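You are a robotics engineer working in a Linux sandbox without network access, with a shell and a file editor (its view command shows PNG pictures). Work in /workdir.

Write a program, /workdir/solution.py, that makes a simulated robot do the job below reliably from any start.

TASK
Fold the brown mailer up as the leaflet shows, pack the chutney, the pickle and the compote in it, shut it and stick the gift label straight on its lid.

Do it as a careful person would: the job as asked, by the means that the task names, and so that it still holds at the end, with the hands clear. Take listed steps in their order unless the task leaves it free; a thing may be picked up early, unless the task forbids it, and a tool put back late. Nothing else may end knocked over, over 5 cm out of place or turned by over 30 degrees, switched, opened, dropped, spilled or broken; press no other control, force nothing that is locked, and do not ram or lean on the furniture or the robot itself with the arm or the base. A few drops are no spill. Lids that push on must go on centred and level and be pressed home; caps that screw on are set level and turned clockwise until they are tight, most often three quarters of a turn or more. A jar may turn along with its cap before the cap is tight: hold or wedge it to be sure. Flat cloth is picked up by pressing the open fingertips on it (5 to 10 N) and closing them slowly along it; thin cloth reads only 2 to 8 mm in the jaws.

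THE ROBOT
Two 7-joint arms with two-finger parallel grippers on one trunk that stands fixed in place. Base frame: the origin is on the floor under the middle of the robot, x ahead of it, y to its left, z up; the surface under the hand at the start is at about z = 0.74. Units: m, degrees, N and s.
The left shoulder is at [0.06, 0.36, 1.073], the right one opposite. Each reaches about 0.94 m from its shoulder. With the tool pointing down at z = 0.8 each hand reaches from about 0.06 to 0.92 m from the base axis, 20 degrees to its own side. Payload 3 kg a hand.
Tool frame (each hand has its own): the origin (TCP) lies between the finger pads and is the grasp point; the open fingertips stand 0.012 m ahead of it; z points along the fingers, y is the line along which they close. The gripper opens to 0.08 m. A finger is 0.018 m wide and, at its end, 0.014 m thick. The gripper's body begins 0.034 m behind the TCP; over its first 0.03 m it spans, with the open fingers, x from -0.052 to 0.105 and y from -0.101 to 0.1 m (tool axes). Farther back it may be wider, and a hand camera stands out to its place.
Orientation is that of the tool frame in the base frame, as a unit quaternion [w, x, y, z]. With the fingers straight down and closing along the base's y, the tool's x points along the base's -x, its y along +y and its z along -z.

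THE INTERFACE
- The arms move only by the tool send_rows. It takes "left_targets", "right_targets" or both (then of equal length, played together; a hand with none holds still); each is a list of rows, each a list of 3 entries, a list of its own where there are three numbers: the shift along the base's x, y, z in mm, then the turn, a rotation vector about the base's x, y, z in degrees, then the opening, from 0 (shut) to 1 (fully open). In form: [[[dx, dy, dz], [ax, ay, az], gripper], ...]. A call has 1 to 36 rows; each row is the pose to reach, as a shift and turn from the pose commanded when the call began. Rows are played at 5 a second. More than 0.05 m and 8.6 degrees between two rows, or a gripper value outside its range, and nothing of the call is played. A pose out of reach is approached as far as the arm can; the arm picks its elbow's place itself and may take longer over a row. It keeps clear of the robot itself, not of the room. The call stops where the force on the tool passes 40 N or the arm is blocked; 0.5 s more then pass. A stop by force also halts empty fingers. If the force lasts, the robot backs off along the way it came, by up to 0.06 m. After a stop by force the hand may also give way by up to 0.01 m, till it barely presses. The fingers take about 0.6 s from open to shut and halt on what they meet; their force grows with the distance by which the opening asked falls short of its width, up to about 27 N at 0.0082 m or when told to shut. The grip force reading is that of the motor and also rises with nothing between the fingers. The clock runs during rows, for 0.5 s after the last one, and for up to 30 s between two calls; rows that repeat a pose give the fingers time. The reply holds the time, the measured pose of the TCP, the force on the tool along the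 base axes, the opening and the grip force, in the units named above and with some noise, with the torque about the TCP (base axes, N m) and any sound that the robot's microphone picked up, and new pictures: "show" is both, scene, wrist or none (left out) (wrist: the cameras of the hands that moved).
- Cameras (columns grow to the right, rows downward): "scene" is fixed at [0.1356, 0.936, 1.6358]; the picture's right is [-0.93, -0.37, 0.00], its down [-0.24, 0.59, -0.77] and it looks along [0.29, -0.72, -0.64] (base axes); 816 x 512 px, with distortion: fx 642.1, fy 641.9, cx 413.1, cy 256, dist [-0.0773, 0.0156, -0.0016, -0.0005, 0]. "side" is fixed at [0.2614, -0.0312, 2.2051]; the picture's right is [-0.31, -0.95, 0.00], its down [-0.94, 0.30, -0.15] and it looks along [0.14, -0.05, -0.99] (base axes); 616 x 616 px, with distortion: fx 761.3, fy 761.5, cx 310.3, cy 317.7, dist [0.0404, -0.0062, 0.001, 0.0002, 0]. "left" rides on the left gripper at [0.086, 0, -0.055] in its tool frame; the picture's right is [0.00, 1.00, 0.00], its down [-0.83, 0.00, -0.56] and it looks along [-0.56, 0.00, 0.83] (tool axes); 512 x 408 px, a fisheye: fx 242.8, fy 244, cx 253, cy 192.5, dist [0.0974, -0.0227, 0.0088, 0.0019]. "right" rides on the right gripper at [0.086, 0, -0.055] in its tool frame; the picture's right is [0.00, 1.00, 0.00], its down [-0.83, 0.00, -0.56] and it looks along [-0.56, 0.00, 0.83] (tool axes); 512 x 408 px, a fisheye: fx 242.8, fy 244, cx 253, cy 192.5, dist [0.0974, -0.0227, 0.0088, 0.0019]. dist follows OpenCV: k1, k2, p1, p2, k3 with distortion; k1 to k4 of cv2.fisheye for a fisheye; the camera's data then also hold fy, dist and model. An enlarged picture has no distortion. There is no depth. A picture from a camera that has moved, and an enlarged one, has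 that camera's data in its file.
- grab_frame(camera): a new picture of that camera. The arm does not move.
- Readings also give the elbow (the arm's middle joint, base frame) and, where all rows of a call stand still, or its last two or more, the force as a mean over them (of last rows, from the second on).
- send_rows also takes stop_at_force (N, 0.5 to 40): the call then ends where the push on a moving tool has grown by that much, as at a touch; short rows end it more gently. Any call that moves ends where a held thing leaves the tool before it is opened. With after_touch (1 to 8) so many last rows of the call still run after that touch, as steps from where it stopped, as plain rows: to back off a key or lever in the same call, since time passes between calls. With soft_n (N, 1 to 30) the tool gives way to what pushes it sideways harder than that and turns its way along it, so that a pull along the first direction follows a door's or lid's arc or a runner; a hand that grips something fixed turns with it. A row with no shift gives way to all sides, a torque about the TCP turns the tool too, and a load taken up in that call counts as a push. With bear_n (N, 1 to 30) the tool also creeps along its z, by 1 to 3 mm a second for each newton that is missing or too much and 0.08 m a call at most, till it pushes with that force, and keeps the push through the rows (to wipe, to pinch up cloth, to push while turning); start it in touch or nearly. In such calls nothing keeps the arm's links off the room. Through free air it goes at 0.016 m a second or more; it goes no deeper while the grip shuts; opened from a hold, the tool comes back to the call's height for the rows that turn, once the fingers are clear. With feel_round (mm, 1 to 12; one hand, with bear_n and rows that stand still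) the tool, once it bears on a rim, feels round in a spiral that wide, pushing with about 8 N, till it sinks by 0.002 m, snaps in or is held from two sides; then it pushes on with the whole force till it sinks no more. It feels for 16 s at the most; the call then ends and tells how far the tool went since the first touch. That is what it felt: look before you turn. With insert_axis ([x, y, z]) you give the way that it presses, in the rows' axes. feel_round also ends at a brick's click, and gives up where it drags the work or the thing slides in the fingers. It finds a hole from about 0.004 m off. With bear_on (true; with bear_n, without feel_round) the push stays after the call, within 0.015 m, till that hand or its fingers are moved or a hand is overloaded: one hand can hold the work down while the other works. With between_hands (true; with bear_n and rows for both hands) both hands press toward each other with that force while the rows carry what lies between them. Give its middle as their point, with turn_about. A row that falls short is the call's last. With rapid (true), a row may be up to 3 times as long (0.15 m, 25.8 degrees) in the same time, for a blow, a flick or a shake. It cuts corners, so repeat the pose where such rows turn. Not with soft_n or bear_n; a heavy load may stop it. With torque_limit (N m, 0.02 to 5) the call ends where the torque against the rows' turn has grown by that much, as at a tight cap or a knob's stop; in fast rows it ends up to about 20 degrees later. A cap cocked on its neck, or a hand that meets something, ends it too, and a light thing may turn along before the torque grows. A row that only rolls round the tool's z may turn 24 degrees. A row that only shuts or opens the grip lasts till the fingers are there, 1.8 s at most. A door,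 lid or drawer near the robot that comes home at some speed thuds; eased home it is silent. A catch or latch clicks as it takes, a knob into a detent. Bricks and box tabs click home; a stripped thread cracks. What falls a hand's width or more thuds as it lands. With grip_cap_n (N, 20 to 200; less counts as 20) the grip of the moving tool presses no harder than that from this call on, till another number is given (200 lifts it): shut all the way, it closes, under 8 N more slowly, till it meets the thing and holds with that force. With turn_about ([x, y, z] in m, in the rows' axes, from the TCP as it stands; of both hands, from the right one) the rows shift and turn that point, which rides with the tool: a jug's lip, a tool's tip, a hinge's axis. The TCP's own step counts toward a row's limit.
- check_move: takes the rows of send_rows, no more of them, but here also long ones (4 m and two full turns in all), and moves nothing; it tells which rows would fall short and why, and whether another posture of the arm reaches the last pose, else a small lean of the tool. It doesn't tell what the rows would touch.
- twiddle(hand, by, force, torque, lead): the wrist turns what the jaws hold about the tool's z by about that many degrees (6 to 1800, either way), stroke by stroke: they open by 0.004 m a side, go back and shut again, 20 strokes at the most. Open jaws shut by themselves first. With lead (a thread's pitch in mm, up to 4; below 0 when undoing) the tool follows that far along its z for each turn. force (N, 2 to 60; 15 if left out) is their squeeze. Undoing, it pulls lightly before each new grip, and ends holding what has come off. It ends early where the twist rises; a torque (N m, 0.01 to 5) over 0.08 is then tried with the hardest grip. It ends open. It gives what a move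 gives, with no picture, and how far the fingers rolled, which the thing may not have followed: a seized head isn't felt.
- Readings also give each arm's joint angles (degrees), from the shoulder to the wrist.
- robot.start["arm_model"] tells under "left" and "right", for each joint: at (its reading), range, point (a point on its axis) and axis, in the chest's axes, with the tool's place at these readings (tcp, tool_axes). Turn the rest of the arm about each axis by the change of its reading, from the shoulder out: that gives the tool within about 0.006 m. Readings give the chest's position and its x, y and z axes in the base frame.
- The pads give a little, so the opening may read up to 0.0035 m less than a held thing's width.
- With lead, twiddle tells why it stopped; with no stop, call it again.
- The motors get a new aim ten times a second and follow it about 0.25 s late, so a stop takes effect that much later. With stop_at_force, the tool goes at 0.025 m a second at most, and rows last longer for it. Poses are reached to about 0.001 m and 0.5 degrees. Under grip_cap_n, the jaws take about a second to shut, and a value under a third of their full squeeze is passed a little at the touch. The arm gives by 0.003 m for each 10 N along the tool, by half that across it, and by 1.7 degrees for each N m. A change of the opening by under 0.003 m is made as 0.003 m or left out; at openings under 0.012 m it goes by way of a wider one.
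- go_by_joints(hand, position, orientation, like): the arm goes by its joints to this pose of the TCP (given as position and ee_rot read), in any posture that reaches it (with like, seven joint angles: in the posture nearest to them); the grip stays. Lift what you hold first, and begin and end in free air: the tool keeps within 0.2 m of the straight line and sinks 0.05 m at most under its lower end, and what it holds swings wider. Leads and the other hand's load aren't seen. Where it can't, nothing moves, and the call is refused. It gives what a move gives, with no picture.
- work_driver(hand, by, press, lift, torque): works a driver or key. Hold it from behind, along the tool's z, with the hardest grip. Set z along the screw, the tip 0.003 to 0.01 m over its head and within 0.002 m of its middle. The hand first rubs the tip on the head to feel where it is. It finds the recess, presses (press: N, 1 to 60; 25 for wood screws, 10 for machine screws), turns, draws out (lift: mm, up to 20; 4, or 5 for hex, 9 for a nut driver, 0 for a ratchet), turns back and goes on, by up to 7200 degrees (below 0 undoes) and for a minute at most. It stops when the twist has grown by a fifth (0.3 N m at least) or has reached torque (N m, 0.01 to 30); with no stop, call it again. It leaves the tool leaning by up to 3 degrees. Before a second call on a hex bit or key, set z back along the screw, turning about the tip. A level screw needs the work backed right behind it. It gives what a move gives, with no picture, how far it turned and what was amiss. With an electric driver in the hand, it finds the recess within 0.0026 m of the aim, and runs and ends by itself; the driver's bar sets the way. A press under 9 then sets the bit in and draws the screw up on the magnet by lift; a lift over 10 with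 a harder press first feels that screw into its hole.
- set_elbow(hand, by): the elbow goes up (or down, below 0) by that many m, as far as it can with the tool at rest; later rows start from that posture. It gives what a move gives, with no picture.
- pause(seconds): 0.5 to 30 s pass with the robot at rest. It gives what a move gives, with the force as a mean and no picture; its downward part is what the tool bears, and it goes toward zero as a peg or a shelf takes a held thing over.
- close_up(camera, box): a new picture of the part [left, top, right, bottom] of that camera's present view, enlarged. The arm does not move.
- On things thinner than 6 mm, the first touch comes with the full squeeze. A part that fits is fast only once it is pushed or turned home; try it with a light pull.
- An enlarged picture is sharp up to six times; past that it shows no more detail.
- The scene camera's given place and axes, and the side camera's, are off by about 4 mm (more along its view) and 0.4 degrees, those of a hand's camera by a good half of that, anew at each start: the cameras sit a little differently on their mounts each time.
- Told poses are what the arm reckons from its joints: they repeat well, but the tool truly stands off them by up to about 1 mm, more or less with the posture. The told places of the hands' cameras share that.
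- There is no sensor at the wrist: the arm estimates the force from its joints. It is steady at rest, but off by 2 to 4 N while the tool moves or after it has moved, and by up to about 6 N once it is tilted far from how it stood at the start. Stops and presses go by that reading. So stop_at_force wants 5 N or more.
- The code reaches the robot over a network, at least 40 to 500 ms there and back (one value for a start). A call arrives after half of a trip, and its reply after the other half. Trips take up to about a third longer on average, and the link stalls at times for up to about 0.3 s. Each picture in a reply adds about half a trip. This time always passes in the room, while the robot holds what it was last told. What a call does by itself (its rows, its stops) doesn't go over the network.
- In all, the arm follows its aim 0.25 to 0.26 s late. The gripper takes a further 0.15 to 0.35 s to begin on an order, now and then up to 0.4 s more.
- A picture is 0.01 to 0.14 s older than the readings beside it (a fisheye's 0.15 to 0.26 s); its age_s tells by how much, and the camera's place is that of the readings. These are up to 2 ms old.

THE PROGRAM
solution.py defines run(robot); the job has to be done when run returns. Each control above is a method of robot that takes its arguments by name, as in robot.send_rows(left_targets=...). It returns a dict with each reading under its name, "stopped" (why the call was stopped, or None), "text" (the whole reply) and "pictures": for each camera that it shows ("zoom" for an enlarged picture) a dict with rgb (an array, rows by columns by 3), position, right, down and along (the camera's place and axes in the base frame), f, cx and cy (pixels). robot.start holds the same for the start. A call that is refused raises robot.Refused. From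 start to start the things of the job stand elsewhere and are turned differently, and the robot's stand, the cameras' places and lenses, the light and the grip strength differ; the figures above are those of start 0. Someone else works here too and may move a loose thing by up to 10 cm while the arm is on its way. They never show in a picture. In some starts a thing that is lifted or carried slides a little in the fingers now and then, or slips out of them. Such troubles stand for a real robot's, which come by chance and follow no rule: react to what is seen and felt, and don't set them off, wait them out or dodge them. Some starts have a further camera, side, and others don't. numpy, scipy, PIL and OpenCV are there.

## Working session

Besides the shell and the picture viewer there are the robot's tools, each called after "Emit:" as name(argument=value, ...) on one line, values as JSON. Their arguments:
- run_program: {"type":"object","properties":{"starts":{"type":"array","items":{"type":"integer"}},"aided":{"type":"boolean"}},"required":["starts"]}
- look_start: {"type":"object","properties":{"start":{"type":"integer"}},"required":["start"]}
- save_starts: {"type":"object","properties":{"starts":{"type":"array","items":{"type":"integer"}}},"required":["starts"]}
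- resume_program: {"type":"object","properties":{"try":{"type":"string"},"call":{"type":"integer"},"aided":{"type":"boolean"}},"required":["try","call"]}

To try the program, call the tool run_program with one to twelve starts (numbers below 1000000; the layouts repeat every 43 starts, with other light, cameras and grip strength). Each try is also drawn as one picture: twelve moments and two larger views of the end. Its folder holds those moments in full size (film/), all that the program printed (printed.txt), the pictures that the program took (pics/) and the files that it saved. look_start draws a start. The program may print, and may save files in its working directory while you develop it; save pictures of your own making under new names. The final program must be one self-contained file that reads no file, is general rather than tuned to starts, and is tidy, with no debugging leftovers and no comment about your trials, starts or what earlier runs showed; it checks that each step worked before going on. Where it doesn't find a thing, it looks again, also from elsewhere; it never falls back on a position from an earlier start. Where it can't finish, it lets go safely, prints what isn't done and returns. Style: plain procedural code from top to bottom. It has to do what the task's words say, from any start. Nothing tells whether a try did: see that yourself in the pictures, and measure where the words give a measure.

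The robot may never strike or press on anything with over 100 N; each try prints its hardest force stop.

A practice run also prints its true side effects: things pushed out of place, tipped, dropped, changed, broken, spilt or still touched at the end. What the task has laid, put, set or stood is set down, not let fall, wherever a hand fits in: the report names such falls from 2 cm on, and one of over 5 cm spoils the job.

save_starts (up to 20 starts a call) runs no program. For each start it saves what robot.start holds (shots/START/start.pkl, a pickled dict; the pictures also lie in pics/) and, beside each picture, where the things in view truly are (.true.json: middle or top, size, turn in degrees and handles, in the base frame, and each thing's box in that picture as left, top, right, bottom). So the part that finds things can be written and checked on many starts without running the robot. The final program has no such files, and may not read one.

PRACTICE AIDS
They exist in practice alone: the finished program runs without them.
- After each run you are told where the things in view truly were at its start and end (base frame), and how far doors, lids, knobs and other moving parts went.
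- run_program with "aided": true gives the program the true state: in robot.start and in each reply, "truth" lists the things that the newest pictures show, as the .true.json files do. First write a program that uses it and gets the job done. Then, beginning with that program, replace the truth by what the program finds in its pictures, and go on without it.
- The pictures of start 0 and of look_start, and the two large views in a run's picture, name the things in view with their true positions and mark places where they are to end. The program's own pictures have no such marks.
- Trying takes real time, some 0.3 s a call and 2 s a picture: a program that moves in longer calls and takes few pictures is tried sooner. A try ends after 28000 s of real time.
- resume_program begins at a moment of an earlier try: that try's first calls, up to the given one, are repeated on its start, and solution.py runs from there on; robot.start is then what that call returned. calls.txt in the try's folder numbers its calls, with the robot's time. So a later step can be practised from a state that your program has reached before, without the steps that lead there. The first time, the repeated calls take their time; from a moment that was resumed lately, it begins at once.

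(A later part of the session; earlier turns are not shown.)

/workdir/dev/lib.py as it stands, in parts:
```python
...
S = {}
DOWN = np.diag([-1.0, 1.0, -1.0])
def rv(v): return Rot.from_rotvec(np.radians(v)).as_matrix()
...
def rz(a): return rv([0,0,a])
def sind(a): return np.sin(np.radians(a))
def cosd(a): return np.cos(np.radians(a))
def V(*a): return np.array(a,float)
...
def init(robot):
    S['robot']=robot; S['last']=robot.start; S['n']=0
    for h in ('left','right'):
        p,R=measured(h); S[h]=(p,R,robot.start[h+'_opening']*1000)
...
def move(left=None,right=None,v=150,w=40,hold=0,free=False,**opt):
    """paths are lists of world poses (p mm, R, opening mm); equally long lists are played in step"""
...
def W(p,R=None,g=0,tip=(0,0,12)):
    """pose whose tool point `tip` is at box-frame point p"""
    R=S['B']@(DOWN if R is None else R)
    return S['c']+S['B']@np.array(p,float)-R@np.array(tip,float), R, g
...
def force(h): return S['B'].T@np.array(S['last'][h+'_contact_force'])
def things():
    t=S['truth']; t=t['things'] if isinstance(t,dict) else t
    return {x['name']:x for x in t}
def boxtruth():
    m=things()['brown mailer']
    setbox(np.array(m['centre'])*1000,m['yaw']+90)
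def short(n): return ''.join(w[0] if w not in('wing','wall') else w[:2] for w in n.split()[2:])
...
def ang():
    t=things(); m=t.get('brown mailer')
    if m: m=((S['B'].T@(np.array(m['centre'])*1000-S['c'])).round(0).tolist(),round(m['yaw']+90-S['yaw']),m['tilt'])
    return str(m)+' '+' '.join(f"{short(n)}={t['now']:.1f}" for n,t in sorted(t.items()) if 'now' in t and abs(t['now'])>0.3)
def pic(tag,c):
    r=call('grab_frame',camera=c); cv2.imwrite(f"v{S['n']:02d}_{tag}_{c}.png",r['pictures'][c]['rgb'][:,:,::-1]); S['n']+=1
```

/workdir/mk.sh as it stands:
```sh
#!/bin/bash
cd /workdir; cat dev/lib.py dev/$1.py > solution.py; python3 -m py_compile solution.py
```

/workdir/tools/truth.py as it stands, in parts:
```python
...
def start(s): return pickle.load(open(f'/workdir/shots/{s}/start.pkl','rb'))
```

```bash
cd /workdir && ls && cat dev/lib.py && cat dev/e06.py
```

```text
__pycache__
dev
mk.sh
pics
runs
shots
solution.py
start0
tools
view
import numpy as np, cv2, pickle, json
from scipy.spatial.transform import Rotation as Rot, Slerp
np.set_printoptions(precision=1, suppress=True, linewidth=200)
S = {}
DOWN = np.diag([-1.0, 1.0, -1.0])
def rv(v): return Rot.from_rotvec(np.radians(v)).as_matrix()
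def rx(a): return rv([a,0,0])
def ry(a): return rv([0,a,0])
def rz(a): return rv([0,0,a])
def sind(a): return np.sin(np.radians(a))
def cosd(a): return np.cos(np.radians(a))
def V(*a): return np.array(a,float)
def measured(h):
    r=S['last']; q=r[h+'_ee_rot']
    return np.array(r[h+'_position'])*1000, Rot.from_quat([q[1],q[2],q[3],q[0]]).as_matrix()
def sync(h):
    p,R=measured(h); S[h]=(p,R,S[h][2])
def init(robot):
    S['robot']=robot; S['last']=robot.start; S['n']=0
    for h in ('left','right'):
        p,R=measured(h); S[h]=(p,R,robot.start[h+'_opening']*1000)
def call(name,**k):
    r=getattr(S['robot'],name)(**k)
    if 'left_position' in r:
        S['last']=r
        if name=='send_rows':
            with open('log.jsonl','a') as f: f.write(json.dumps({'k':k,'r':{a:b for a,b in r.items() if a not in('pictures','text','truth')},'truth':r.get('truth')},default=str)+'\n')
        for l in r['text'].split('\n'):
            if 'sound' in l or 'heard' in l or 'click' in l or 'thud' in l: print('  SOUND',l)
    if 'truth' in r: S['truth']=r['truth']
    return r
def steps(a,b,v,w):
    return max(np.linalg.norm(b[0]-a[0])/(v*0.2), np.degrees(Rot.from_matrix(b[1]@a[1].T).magnitude())/(w*0.2),1e-3)
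def blend(a,b,t):
    d=Rot.from_matrix(b[1]@a[1].T).as_rotvec()
    return a[0]+(b[0]-a[0])*t, Rot.from_rotvec(d*t).as_matrix()@a[1], a[2]+(b[2]-a[2])*t
def move(left=None,right=None,v=150,w=40,hold=0,free=False,**opt):
    """paths are lists of world poses (p mm, R, opening mm); equally long lists are played in step"""
    paths={h:(p if isinstance(p,list) else [p]) for h,p in (('left',left),('right',right)) if p is not None}
    n=max(len(p) for p in paths.values())
    paths={h:[S[h]]+p+[p[-1]]*(n-len(p)) for h,p in paths.items()}
    rows={h:[] for h in paths}
    for i in range(n):
        m=int(np.ceil(max(steps(p[i],p[i+1],v,w) for p in paths.values())))
        for h,p in paths.items(): rows[h]+=[blend(p[i],p[i+1],(j+1)/m) for j in range(m)]
    for h in rows: rows[h]+=[rows[h][-1]]*hold
    N=len(rows[h])
    for i in range(0,N,36):
        k={}
        for h in rows:
            p0,R0,_=S[h]
            k[h+'_targets']=[[(p-p0).round(3).tolist(),np.degrees(Rot.from_matrix(R@R0.T).as_rotvec()).round(3).tolist(),float(np.clip(g/80,0,1))] for p,R,g in rows[h][i:i+36]]
        before={h:S[h] for h in rows}
        r=call('send_rows',**k,**opt)
        for h in rows: S[h]=rows[h][i:i+36][-1]
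        bad=[l for l in r['text'].split('\n') if 'out of reach' in l]
        if bad:
            print('  SHORT',bad)
            for h in rows:
                if any(l.startswith(h) for l in bad): sync(h)
        if r['stopped']:
            if 'stop_at_force' not in opt: print('  STOP',r['stopped'])
            for h in rows:
                p=measured(h)[0]; seq=[before[h]]+rows[h][i:i+36]
                cand=[blend(a,b,t) for a,b in zip(seq,seq[1:]) for t in np.linspace(0,1,21)]
                S[h]=min(cand,key=lambda c:np.linalg.norm(c[0]-p))
                if 'stop_at_force' not in opt: sync(h)
            return r
    for h in rows:
        e=measured(h)[0]-S[h][0]
        if np.linalg.norm(e)>9 and 'bear_n' not in opt: print('  off',h,e, [l for l in r['text'].split('\n') if ':' not in l or 'short' in l])
        if free or 'bear_n' in opt: sync(h)
    return r
def setbox(c,yaw): S['c']=V(c[0],c[1],740); S['yaw']=yaw; S['B']=rz(yaw)
def W(p,R=None,g=0,tip=(0,0,12)):
    """pose whose tool point `tip` is at box-frame point p"""
    R=S['B']@(DOWN if R is None else R)
    return S['c']+S['B']@np.array(p,float)-R@np.array(tip,float), R, g
def where(h,tip=(0,0,12)):
    p,R=measured(h); return S['B'].T@(p+R@np.array(tip,float)-S['c'])
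def force(h): return S['B'].T@np.array(S['last'][h+'_contact_force'])
def things():
    t=S['truth']; t=t['things'] if isinstance(t,dict) else t
    return {x['name']:x for x in t}
def boxtruth():
    m=things()['brown mailer']
    setbox(np.array(m['centre'])*1000,m['yaw']+90)
def short(n): return ''.join(w[0] if w not in('wing','wall') else w[:2] for w in n.split()[2:])
def report(tag,cams=('side','scene'),save=True):
    d={}
    for c in cams:
        r=call('grab_frame',camera=c); d.update(things())
        if save: cv2.imwrite(f"v{S['n']:02d}_{tag}_{c}.png",r['pictures'][c]['rgb'][:,:,::-1])
    S['n']+=1; S['seen']=d
    m=d.get('brown mailer',{})
    if m: m=((S['B'].T@(np.array(m['centre'])*1000-S['c'])).round(0).tolist(),round(m['yaw']+90-S['yaw']),m['tilt'])
    print(tag,'t=%.0f'%S['last']['time_s'],m,' '.join(f"{short(n)}={t['now']:.0f}" for n,t in sorted(d.items()) if 'now' in t and abs(t['now'])>0.5),'| L',where('left'),force('left'),'R',where('right'),force('right'))
def zoom(tag,cam,p,half=150):
    """enlarged picture round a box-frame point"""
    c=S.setdefault('cams',{}).get(cam)
    if c is None or cam in ('left','right'): c=S['cams'][cam]=call('grab_frame',camera=cam)['pictures'][cam]
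    d=(S['c']+S['B']@np.array(p,float))/1000-c['position']; z=d@c['along']
    u=c['cx']+c['f']*(d@c['right'])/z; v=c['cy']+c['f']*(d@c['down'])/z; s=half/1000*c['f']/z; H,Wd=c['rgb'].shape[:2]
    r=call('close_up',camera=cam,box=[int(max(0,u-s)),int(max(0,v-s)),int(min(Wd,u+s)),int(min(H,v+s))])
    cv2.imwrite(f"z{S['n']:02d}_{tag}_{cam}.png",r['pictures']['zoom']['rgb'][:,:,::-1]); S['n']+=1
def press(h,n):
    r=move(**{h:S[h]},hold=8,bear_n=n,bear_on=True); return r
def ang():
    t=things(); m=t.get('brown mailer')
    if m: m=((S['B'].T@(np.array(m['centre'])*1000-S['c'])).round(0).tolist(),round(m['yaw']+90-S['yaw']),m['tilt'])
    return str(m)+' '+' '.join(f"{short(n)}={t['now']:.1f}" for n,t in sorted(t.items()) if 'now' in t and abs(t['now'])>0.3)
def pic(tag,c):
    r=call('grab_frame',camera=c); cv2.imwrite(f"v{S['n']:02d}_{tag}_{c}.png",r['pictures'][c]['rgb'][:,:,::-1]); S['n']+=1
def run(robot):
    init(robot); S['truth']=robot.start['truth']; boxtruth()
    RH=rx(15)@rz(90)@DOWN
    Q=lambda y,z,t=-4,g=80: W((0,y,z),rx(t)@DOWN,g,(0,g/2,12))
    move(right=W((0,-98,120),RH,0,(9,0,12)),left=Q(265,120))
    pic('a','side'); print([short(n) for n in things()])
    move(right=W((0,-98,8),RH,0,(9,0,12)),left=Q(262,60))
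    move(right=W((0,-98,-4),RH,0,(9,0,12)),v=15); print(force('right'))
    def pt(a):
        L=np.interp(a,[0,55,90,180],[66,64,50,50])
        return Q(181+L*cosd(a)+np.interp(a,[55,90,150],[0,1.5,0]),1+L*sind(a)+np.interp(a,[90,150,180],[0,5,9]))
    move(left=Q(258,1)); move(left=pt(0),v=20); print(force('left'),ang())
    for a0 in range(0,180,30):
        move(left=[pt(a) for a in np.linspace(a0,a0+30,6)[1:]]); print(a0+30,force('left'),ang())
    move(left=[pt(a) for a in np.arange(170,60,-10)]); move(left=Q(215,90)); print('released',ang())
    zoom('b','scene',(0,150,40),150)
```

```bash
cd /workdir && ls dev runs view tools && cat tools/truth.py tools/cam.py tools/mont.py && cat shots/27/pics/*scene*.true.json | head -150
```

```text
dev:
e01.py
e02.py
e03.py
e04.py
e05.py
e06.py
lib.py

runs:
004_start12
005_start27
006_start27
007_start27
008_start27
009_start27
010_start27
011_start27
012_start27
013_start27
014_start27
015_start27
016_start27

tools:
cam.py
mont.py
truth.py

view:
bf.png
leaf.png
m.png
ortho_all.png
side_all.png
import json,glob,pickle
def truth(s):
    d={}
    for f in glob.glob(f'/workdir/shots/{s}/pics/*.true.json'):
        for t in json.load(open(f))['things']: d.setdefault(t['name'],t)
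    return d
def start(s): return pickle.load(open(f'/workdir/shots/{s}/start.pkl','rb'))
import numpy as np, cv2
def project(cam, pts):
    pts=np.asarray(pts,float); d=pts-np.asarray(cam['position'])
    x=d@np.asarray(cam['right']); y=d@np.asarray(cam['down']); z=d@np.asarray(cam['along'])
    k=cam.get('dist'); fy=cam.get('fy',cam['f'])
    if cam.get('model')=='fisheye':
        r=np.hypot(x,y); t=np.arctan2(r,z); t2=t*t
        s=t*(1+t2*(k[0]+t2*(k[1]+t2*(k[2]+t2*k[3]))))/np.maximum(r,1e-9)
        u,v=x*s,y*s
    else:
        u,v=x/z,y/z
        if k is not None:
            r2=u*u+v*v; g=1+r2*(k[0]+r2*(k[1]+r2*k[4]))
            u,v=u*g+2*k[2]*u*v+k[3]*(r2+2*u*u), v*g+k[2]*(r2+2*v*v)+2*k[3]*u*v
    return np.stack([cam['cx']+cam['f']*u, cam['cy']+fy*v],-1)
def ortho(cam, c, yaw, xr, yr, z, res):
    xs=np.arange(xr[1],xr[0],-res); ys=np.arange(yr[1],yr[0],-res)
    X,Y=np.meshgrid(xs,ys,indexing='ij'); a=np.radians(yaw)
    P=np.stack([c[0]+X*np.cos(a)-Y*np.sin(a), c[1]+X*np.sin(a)+Y*np.cos(a), np.full_like(X,z)],-1)
    uv=project(cam,P).astype(np.float32)
    return cv2.remap(cam['rgb'],uv[...,0],uv[...,1],cv2.INTER_CUBIC)
import sys,cv2,glob,numpy as np,os
# mont.py out cols width patterns...
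out,cols,w=sys.argv[1],int(sys.argv[2]),int(sys.argv[3]); fs=[]
for p in sys.argv[4:]: fs+=sorted(glob.glob(p))
ims=[]
for f in fs:
    im=cv2.imread(f); s=w/im.shape[1]; im=cv2.resize(im,(w,int(im.shape[0]*s)),interpolation=cv2.INTER_AREA if s<1 else cv2.INTER_CUBIC)
    cv2.putText(im,os.path.basename(f)[:-4],(4,16),0,0.55,(0,255,255),1); ims.append(im)
rows=[]
for i in range(0,len(ims),cols):
    r=ims[i:i+cols]; h=max(x.shape[0] for x in r)
    r=[np.pad(x,((0,h-x.shape[0]),(0,0),(0,0))) for x in r]+[np.zeros((h,w,3),np.uint8)]*(cols-len(r)); rows.append(np.hstack(r))
cv2.imwrite('/workdir/view/'+out+'.png',np.vstack(rows))
{"time_s": 0.0, "things": [{"name": "brown mailer", "centre": [0.475, -0.078, 0.741], "size": [0.216, 0.133, 0.003], "yaw": -90.0, "tilt": 0, "foot_top_z": [0.74, 0.743], "box": [287, 318, 439, 425]}, {"name": "chutney", "centre": [0.361, 0.209, 0.762], "size": [0.052, 0.052, 0.045], "yaw": 112.0, "tilt": 0, "foot_top_z": [0.74, 0.785], "box": [196, 280, 231, 317]}, {"name": "brown mailer inside", "top": [0.479, -0.078, 0.743], "size": [0.172, 0.106], "yaw": -90.0}, {"name": "pickle", "centre": [0.619, 0.216, 0.762], "size": [0.052, 0.052, 0.045], "yaw": -152.0, "tilt": 0, "foot_top_z": [0.74, 0.785], "box": [323, 237, 351, 269]}, {"name": "compote", "centre": [0.414, 0.321, 0.762], "size": [0.052, 0.052, 0.045], "yaw": 88.0, "tilt": 0, "foot_top_z": [0.74, 0.785], "box": [200, 247, 232, 280]}, {"name": "gift label", "centre": [0.705, -0.345, 0.815], "size": [0.076, 0.114, 0.0], "yaw": -115.0, "tilt": 0, "foot_top_z": [0.814, 0.816], "box": [555, 334, 654, 380]}, {"name": "brown mailer left inner wall", "centre": [0.474, 0.141, 0.741], "handles": [[0.474, 0.167, 0.741]], "moves": "turns", "axis": [1.0, 0.0, 0.0], "pivot": [0.474, 0.107, 0.741], "now":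 0.0, "shut_open": [90.0, 0.0], "box": [251, 285, 332, 327]}, {"name": "brown mailer left wall top", "centre": [0.474, 0.103, 0.741], "moves": "turns", "axis": [1.0, 0.0, 0.0], "pivot": [0.474, 0.1, 0.741], "now": 0.0, "shut_open": [90.0, 0.0], "box": [267, 300, 334, 328]}, {"name": "brown mailer left outer wall", "centre": [0.475, 0.065, 0.741], "moves": "turns", "axis": [1.0, 0.0, 0.0], "pivot": [0.475, 0.031, 0.741], "now": 0.0, "shut_open": [90.0, 0.0], "box": [267, 301, 356, 349]}, {"name": "brown mailer left back ear", "centre": [0.574, 0.058, 0.741], "handles": [[0.57, 0.082, 0.741]], "moves": "turns", "axis": [1.0, 0.0, 0.0], "pivot": [0.576, 0.028, 0.741], "now": 0.0, "shut_open": [90.0, 0.0], "box": [341, 294, 389, 319]}, {"name": "brown mailer left front ear", "centre": [0.375, 0.057, 0.741], "handles": [[0.379, 0.081, 0.741]], "moves": "turns", "axis": [1.0, 0.0, 0.0], "pivot": [0.373, 0.027, 0.741], "now": -0.0, "shut_open": [90.0, 0.0], "box": [241, 332, 287, 365]}, {"name": "brown mailer back wall", "centre": [0.576, -0.077, 0.741], "moves": "turns", "axis": [0.0, -1.0, 0.0], "pivot": [0.542, -0.077, 0.741], "now": -0.0, "shut_open": [90.0, 0.0], "box": [359, 306, 472, 384]}, {"name": "brown mailer right back ear", "centre": [0.575, -0.212, 0.741], "handles": [[0.571, -0.237, 0.741]], "moves": "turns", "axis": [-1.0, 0.0, 0.0], "pivot": [0.577, -0.182, 0.741], "now": 0.0, "shut_open": [90.0, 0.0], "box": [440, 366, 492, 405]}, {"name": "brown mailer left lid wing", "centre": [0.676, 0.046, 0.741], "handles": [[0.69, 0.072, 0.741]], "moves": "turns", "axis": [1.0, 0.0, 0.0], "pivot": [0.674, 0.02, 0.741], "now": 0.0, "shut_open": [90.0, 0.0], "box": [391, 275, 446, 308]}, {"name": "brown mailer right outer wall", "centre": [0.476, -0.221, 0.741], "moves": "turns",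 "axis": [-1.0, 0.0, 0.0], "pivot": [0.475, -0.186, 0.741], "now": 0.0, "shut_open": [90.0, 0.0], "box": [364, 385, 472, 456]}, {"name": "brown mailer right wall top", "centre": [0.476, -0.258, 0.741], "moves": "turns", "axis": [-1.0, 0.0, 0.0], "pivot": [0.476, -0.255, 0.741], "now": 0.0, "shut_open": [90.0, 0.0], "box": [397, 411, 473, 457]}]}
```

View /workdir/view/leaf.png

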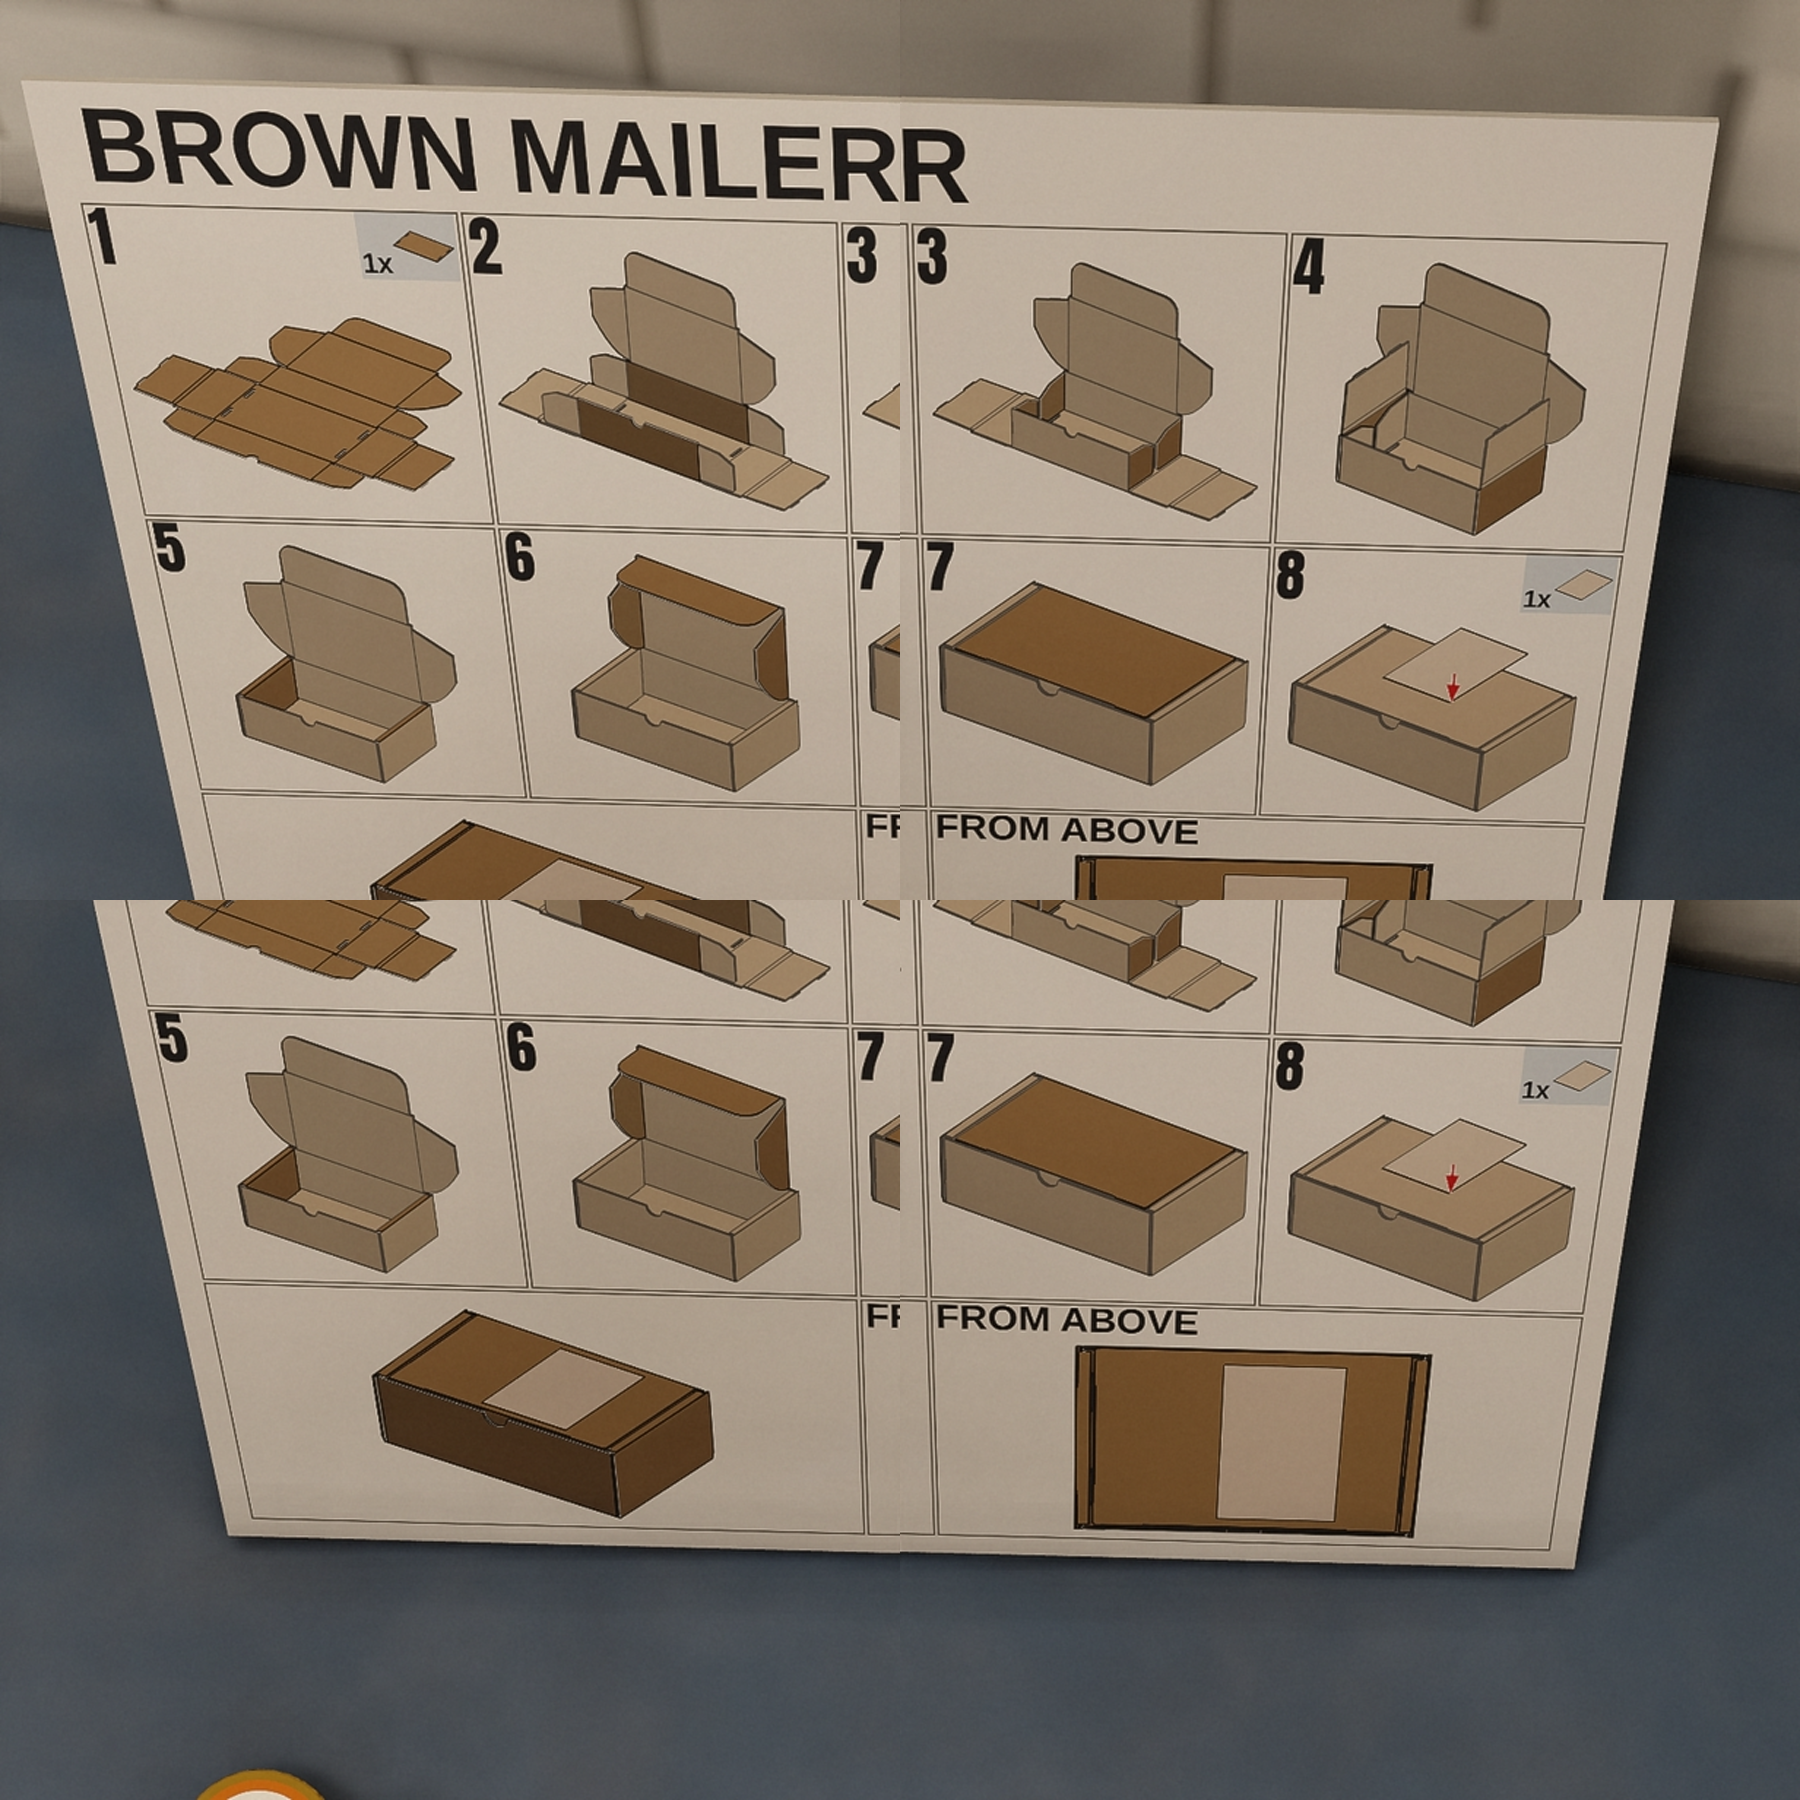

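View /workdir/start0/pics/000_scene.png

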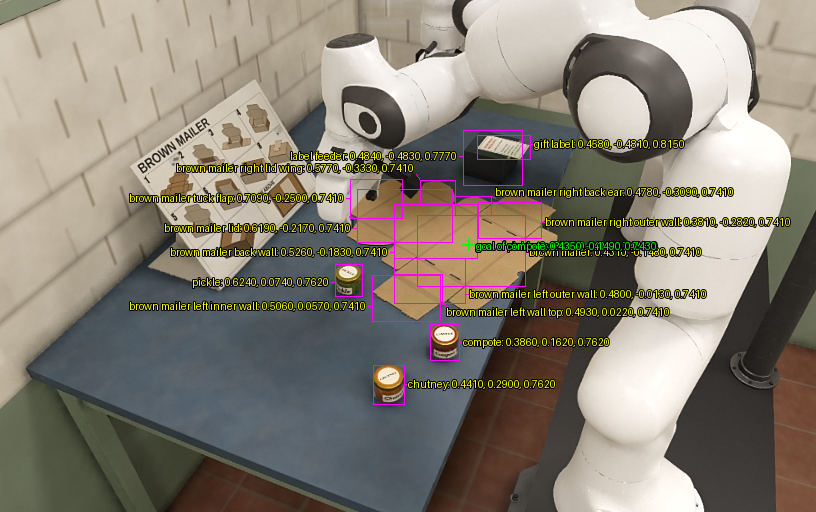

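View /workdir/view/bf.png

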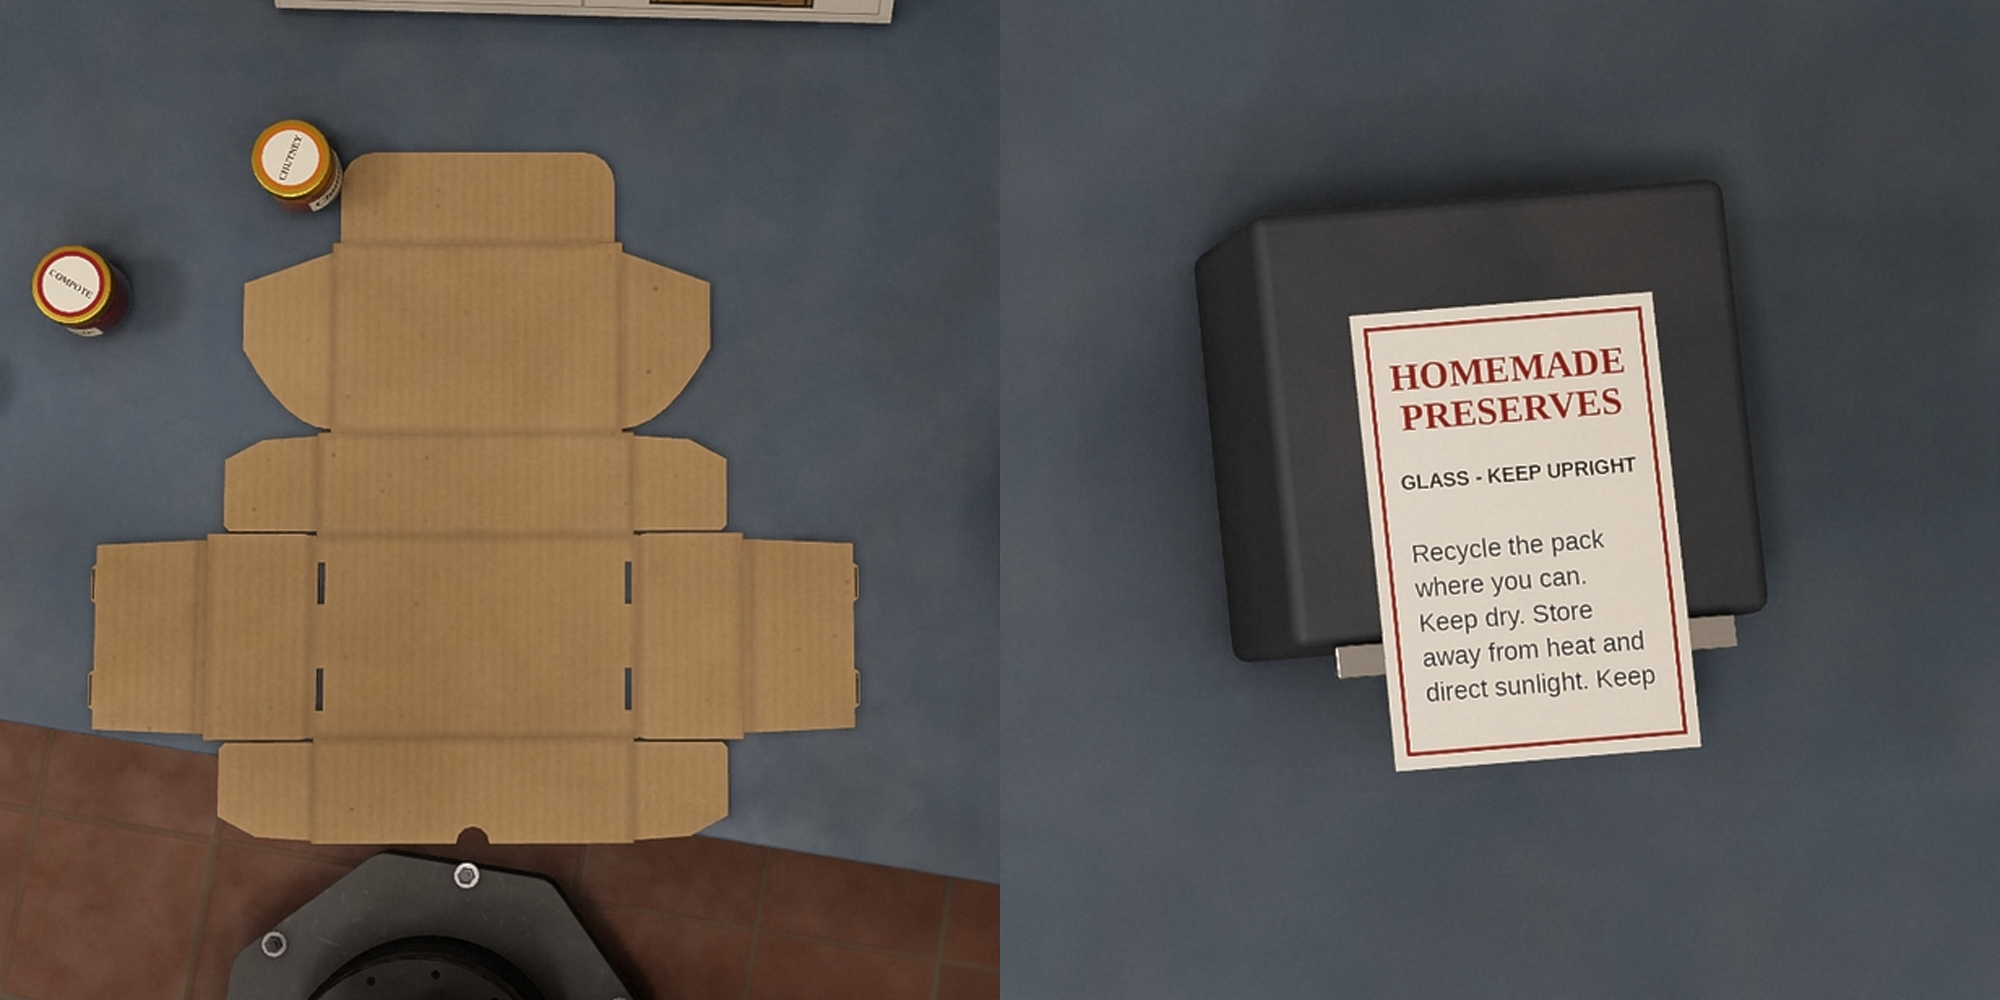

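```bash
cd /workdir
python3 - <<'E'
import sys; sys.path.insert(0,'tools')
from truth import *
s=start(27)
for h in ('left','right'):
    m=s['arm_model'][h]
    print(h, m if not isinstance(m,dict) else {k:v for k,v in m.items()})
E
cat > dev/e07.py <<'E'
def flapframe(h,u,R0):
    """h hinge point (box frame, z=1.5), u outward unit vector, R0 upright hand"""
    u=np.array(u,float); ax=np.cross(u,[0,0,1]); sg=np.sign(R0[:,1]@u)
    def pose(s,z,rho,g,tip):   # tip: 'B' pad corner of outer finger, 'A' outer corner of inner finger
        t=(0,sg*g/2,12) if tip=='B' else (0,-sg*(g/2+13),12)
        return W(V(h[0],h[1],0)+u*s+V(0,0,z),rv(ax*rho)@R0,g,t)
    return pose
def lift(hand,pose,L,top=35,log=True):
    d=93-L-4
    move(**{hand:pose(-d,60,-2,80,'A')}); move(**{hand:pose(-d,8,-2,80,'A')}); move(**{hand:pose(-d,-1,-2,80,'A')},v=20)
    if log: print(' pressed',force(hand),ang())
    d-=2
    def at(rho):
        r=d*cosd(rho)+np.sqrt(L*L-(d*sind(rho))**2)
        return pose(-d,-1.5,rho,r-13-5,'A')
    move(**{hand:at(-2)},hold=4)
    if log: print(' closed',force(hand),S['last'][hand+'_opening'],S['last'][hand+'_grasp_force'],ang())
    for a,b in ((-2,10),(10,22),(22,top)):
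        move(**{hand:[at(r) for r in np.linspace(a,b,5)[1:]]},w=15)
        if log: print(' rho',b,force(hand),S['last'][hand+'_opening'],S['last'][hand+'_grasp_force'],ang())
    move(**{hand:pose(-d,-1.5,top,80,'A')},hold=3)
    move(**{hand:[pose(-d,6,top,80,'A'),pose(-d+8,30,10,80,'A')]})
    print(' lifted',ang())
def arc(pose,a,r,rho=0,g=80):
    return pose(r*cosd(a)+1.5*sind(a),1.5+r*sind(a)-1.5*cosd(a),rho,g,'B')
def run(robot):
    init(robot); S['truth']=robot.start['truth']
    if 'brown mailer' not in things():
        move(left=(S['left'][0]+V(0,200,0),DOWN,80),right=(S['right'][0]+V(0,-150,0),DOWN,80)); pic('s','side')
    boxtruth()
    RH=rz(-90)@DOWN
    move(left=W((0,200,150),RH,80),right=W((94,-260,150),DOWN,80))
    pic('a','side'); boxtruth(); print([short(n) for n in things()])
    pose=flapframe((94,-105),(0,-1,0),DOWN)
    lift('right',pose,62)
    boxtruth()
    move(left=W((0,200,10),RH,80)); move(left=W((0,200,-4),RH,80),v=20)
    move(right=pose(72,40,-20,80,'B')); move(right=pose(72,6,-20,80,'B')); move(right=pose(53,6,-20,80,'B'),v=40); print('under',force('right'),ang())
    for a0,a1 in ((8,45),(45,90),(90,150),(150,176)):
        move(right=[arc(pose,a,np.interp(a,[0,90],[53,48]),np.interp(a,[20,60],[-20,0])) for a in np.linspace(a0,a1,7)[1:]],hold=2); print(a1,force('right'),ang())
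    move(right=[arc(pose,a,48) for a in np.arange(170,60,-10)]); print('rest',ang())
    move(right=pose(20,90,0,80,'B'))
    # push it back with the outer face of the outer finger
    for back in (60,30,5):
        move(right=pose(-35,90,0,80,'B')); move(right=pose(-35,45,0,80,'B'))
        path=[pose(48*cosd(a)-1.5*sind(a)-14,3+48*sind(a),0,80,'B') for a in np.arange(100,back-1,-5)]
        move(right=path); print('back',ang())
        move(right=path[::-2]+[pose(-35,45,0,80,'B')]); print('rest',ang())
    move(left=W((0,200,100),RH,80),right=pose(-35,120,0,80,'B'))
E
./mk.sh e07
```

```text
left {'at': [13.65, -6.87, 5.29, 140.85, 0.88, 46.01, 18.3], 'range': [[-164.0, 164.0], [-99.0, 99.0], [-164.0, 164.0], [6.0, 174.0], [-164.0, 164.0], [-33.0, 179.0], [-209.0, 119.0]], 'point': [[0.06, 0.36, 0.0], [0.06, 0.36, 0.0], [0.0233, 0.3689, 0.3137], [0.1007, 0.3423, 0.3236], [0.417, 0.2364, 0.1161], [0.417, 0.2364, 0.1161], [0.5005, 0.2088, 0.0091]], 'axis': [[0.0, 0.0, -1.0], [0.236, 0.9718, 0.0], [0.1163, -0.0282, -0.9928], [0.3239, 0.946, 0.011], [-0.683, 0.2257, 0.6947], [0.3138, 0.9495, 0.0], [0.0002, -0.0001, 1.0]], 'slides': [False, False, False, False, False, False, False], 'tcp': [0.5005, 0.2088, -0.0909], 'tool_axes': [[-1.0, -0.0001, 0.0002], [-0.0001, 1.0, 0.0001], [-0.0002, 0.0001, -1.0]]}
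right {'at': [20.02, -3.34, 4.56, 122.79, 0.3, 60.53, 24.42], 'range': [[-164.0, 164.0], [-99.0, 99.0], [-164.0, 164.0], [6.0, 174.0], [-164.0, 164.0], [-33.0, 179.0], [-209.0, 119.0]], 'point': [[0.06, -0.36, 0.0], [0.06, -0.36, 0.0], [0.0427, -0.3663, 0.3155], [0.1176, -0.332, 0.3203], [0.4588, -0.1766, 0.2032], [0.4588, -0.1766, 0.2032], [0.5389, -0.1402, 0.0962]], 'axis': [[0.0, 0.0, 1.0], [-0.3423, 0.9396, 0.0], [-0.0548, -0.02, 0.9983], [-0.4158, 0.9094, -0.0046], [0.7928, 0.36, -0.4919], [-0.4135, 0.9105, -0.0001], [0.0001, 0.0, -1.0]], 'slides': [False, False, False, False, False, False, False], 'tcp': [0.5389, -0.1402, -0.0038], 'tool_axes': [[-1.0, -0.0001, -0.0001], [-0.0001, 1.0, 0.0], [0.0001, 0.0, -1.0]]}
```

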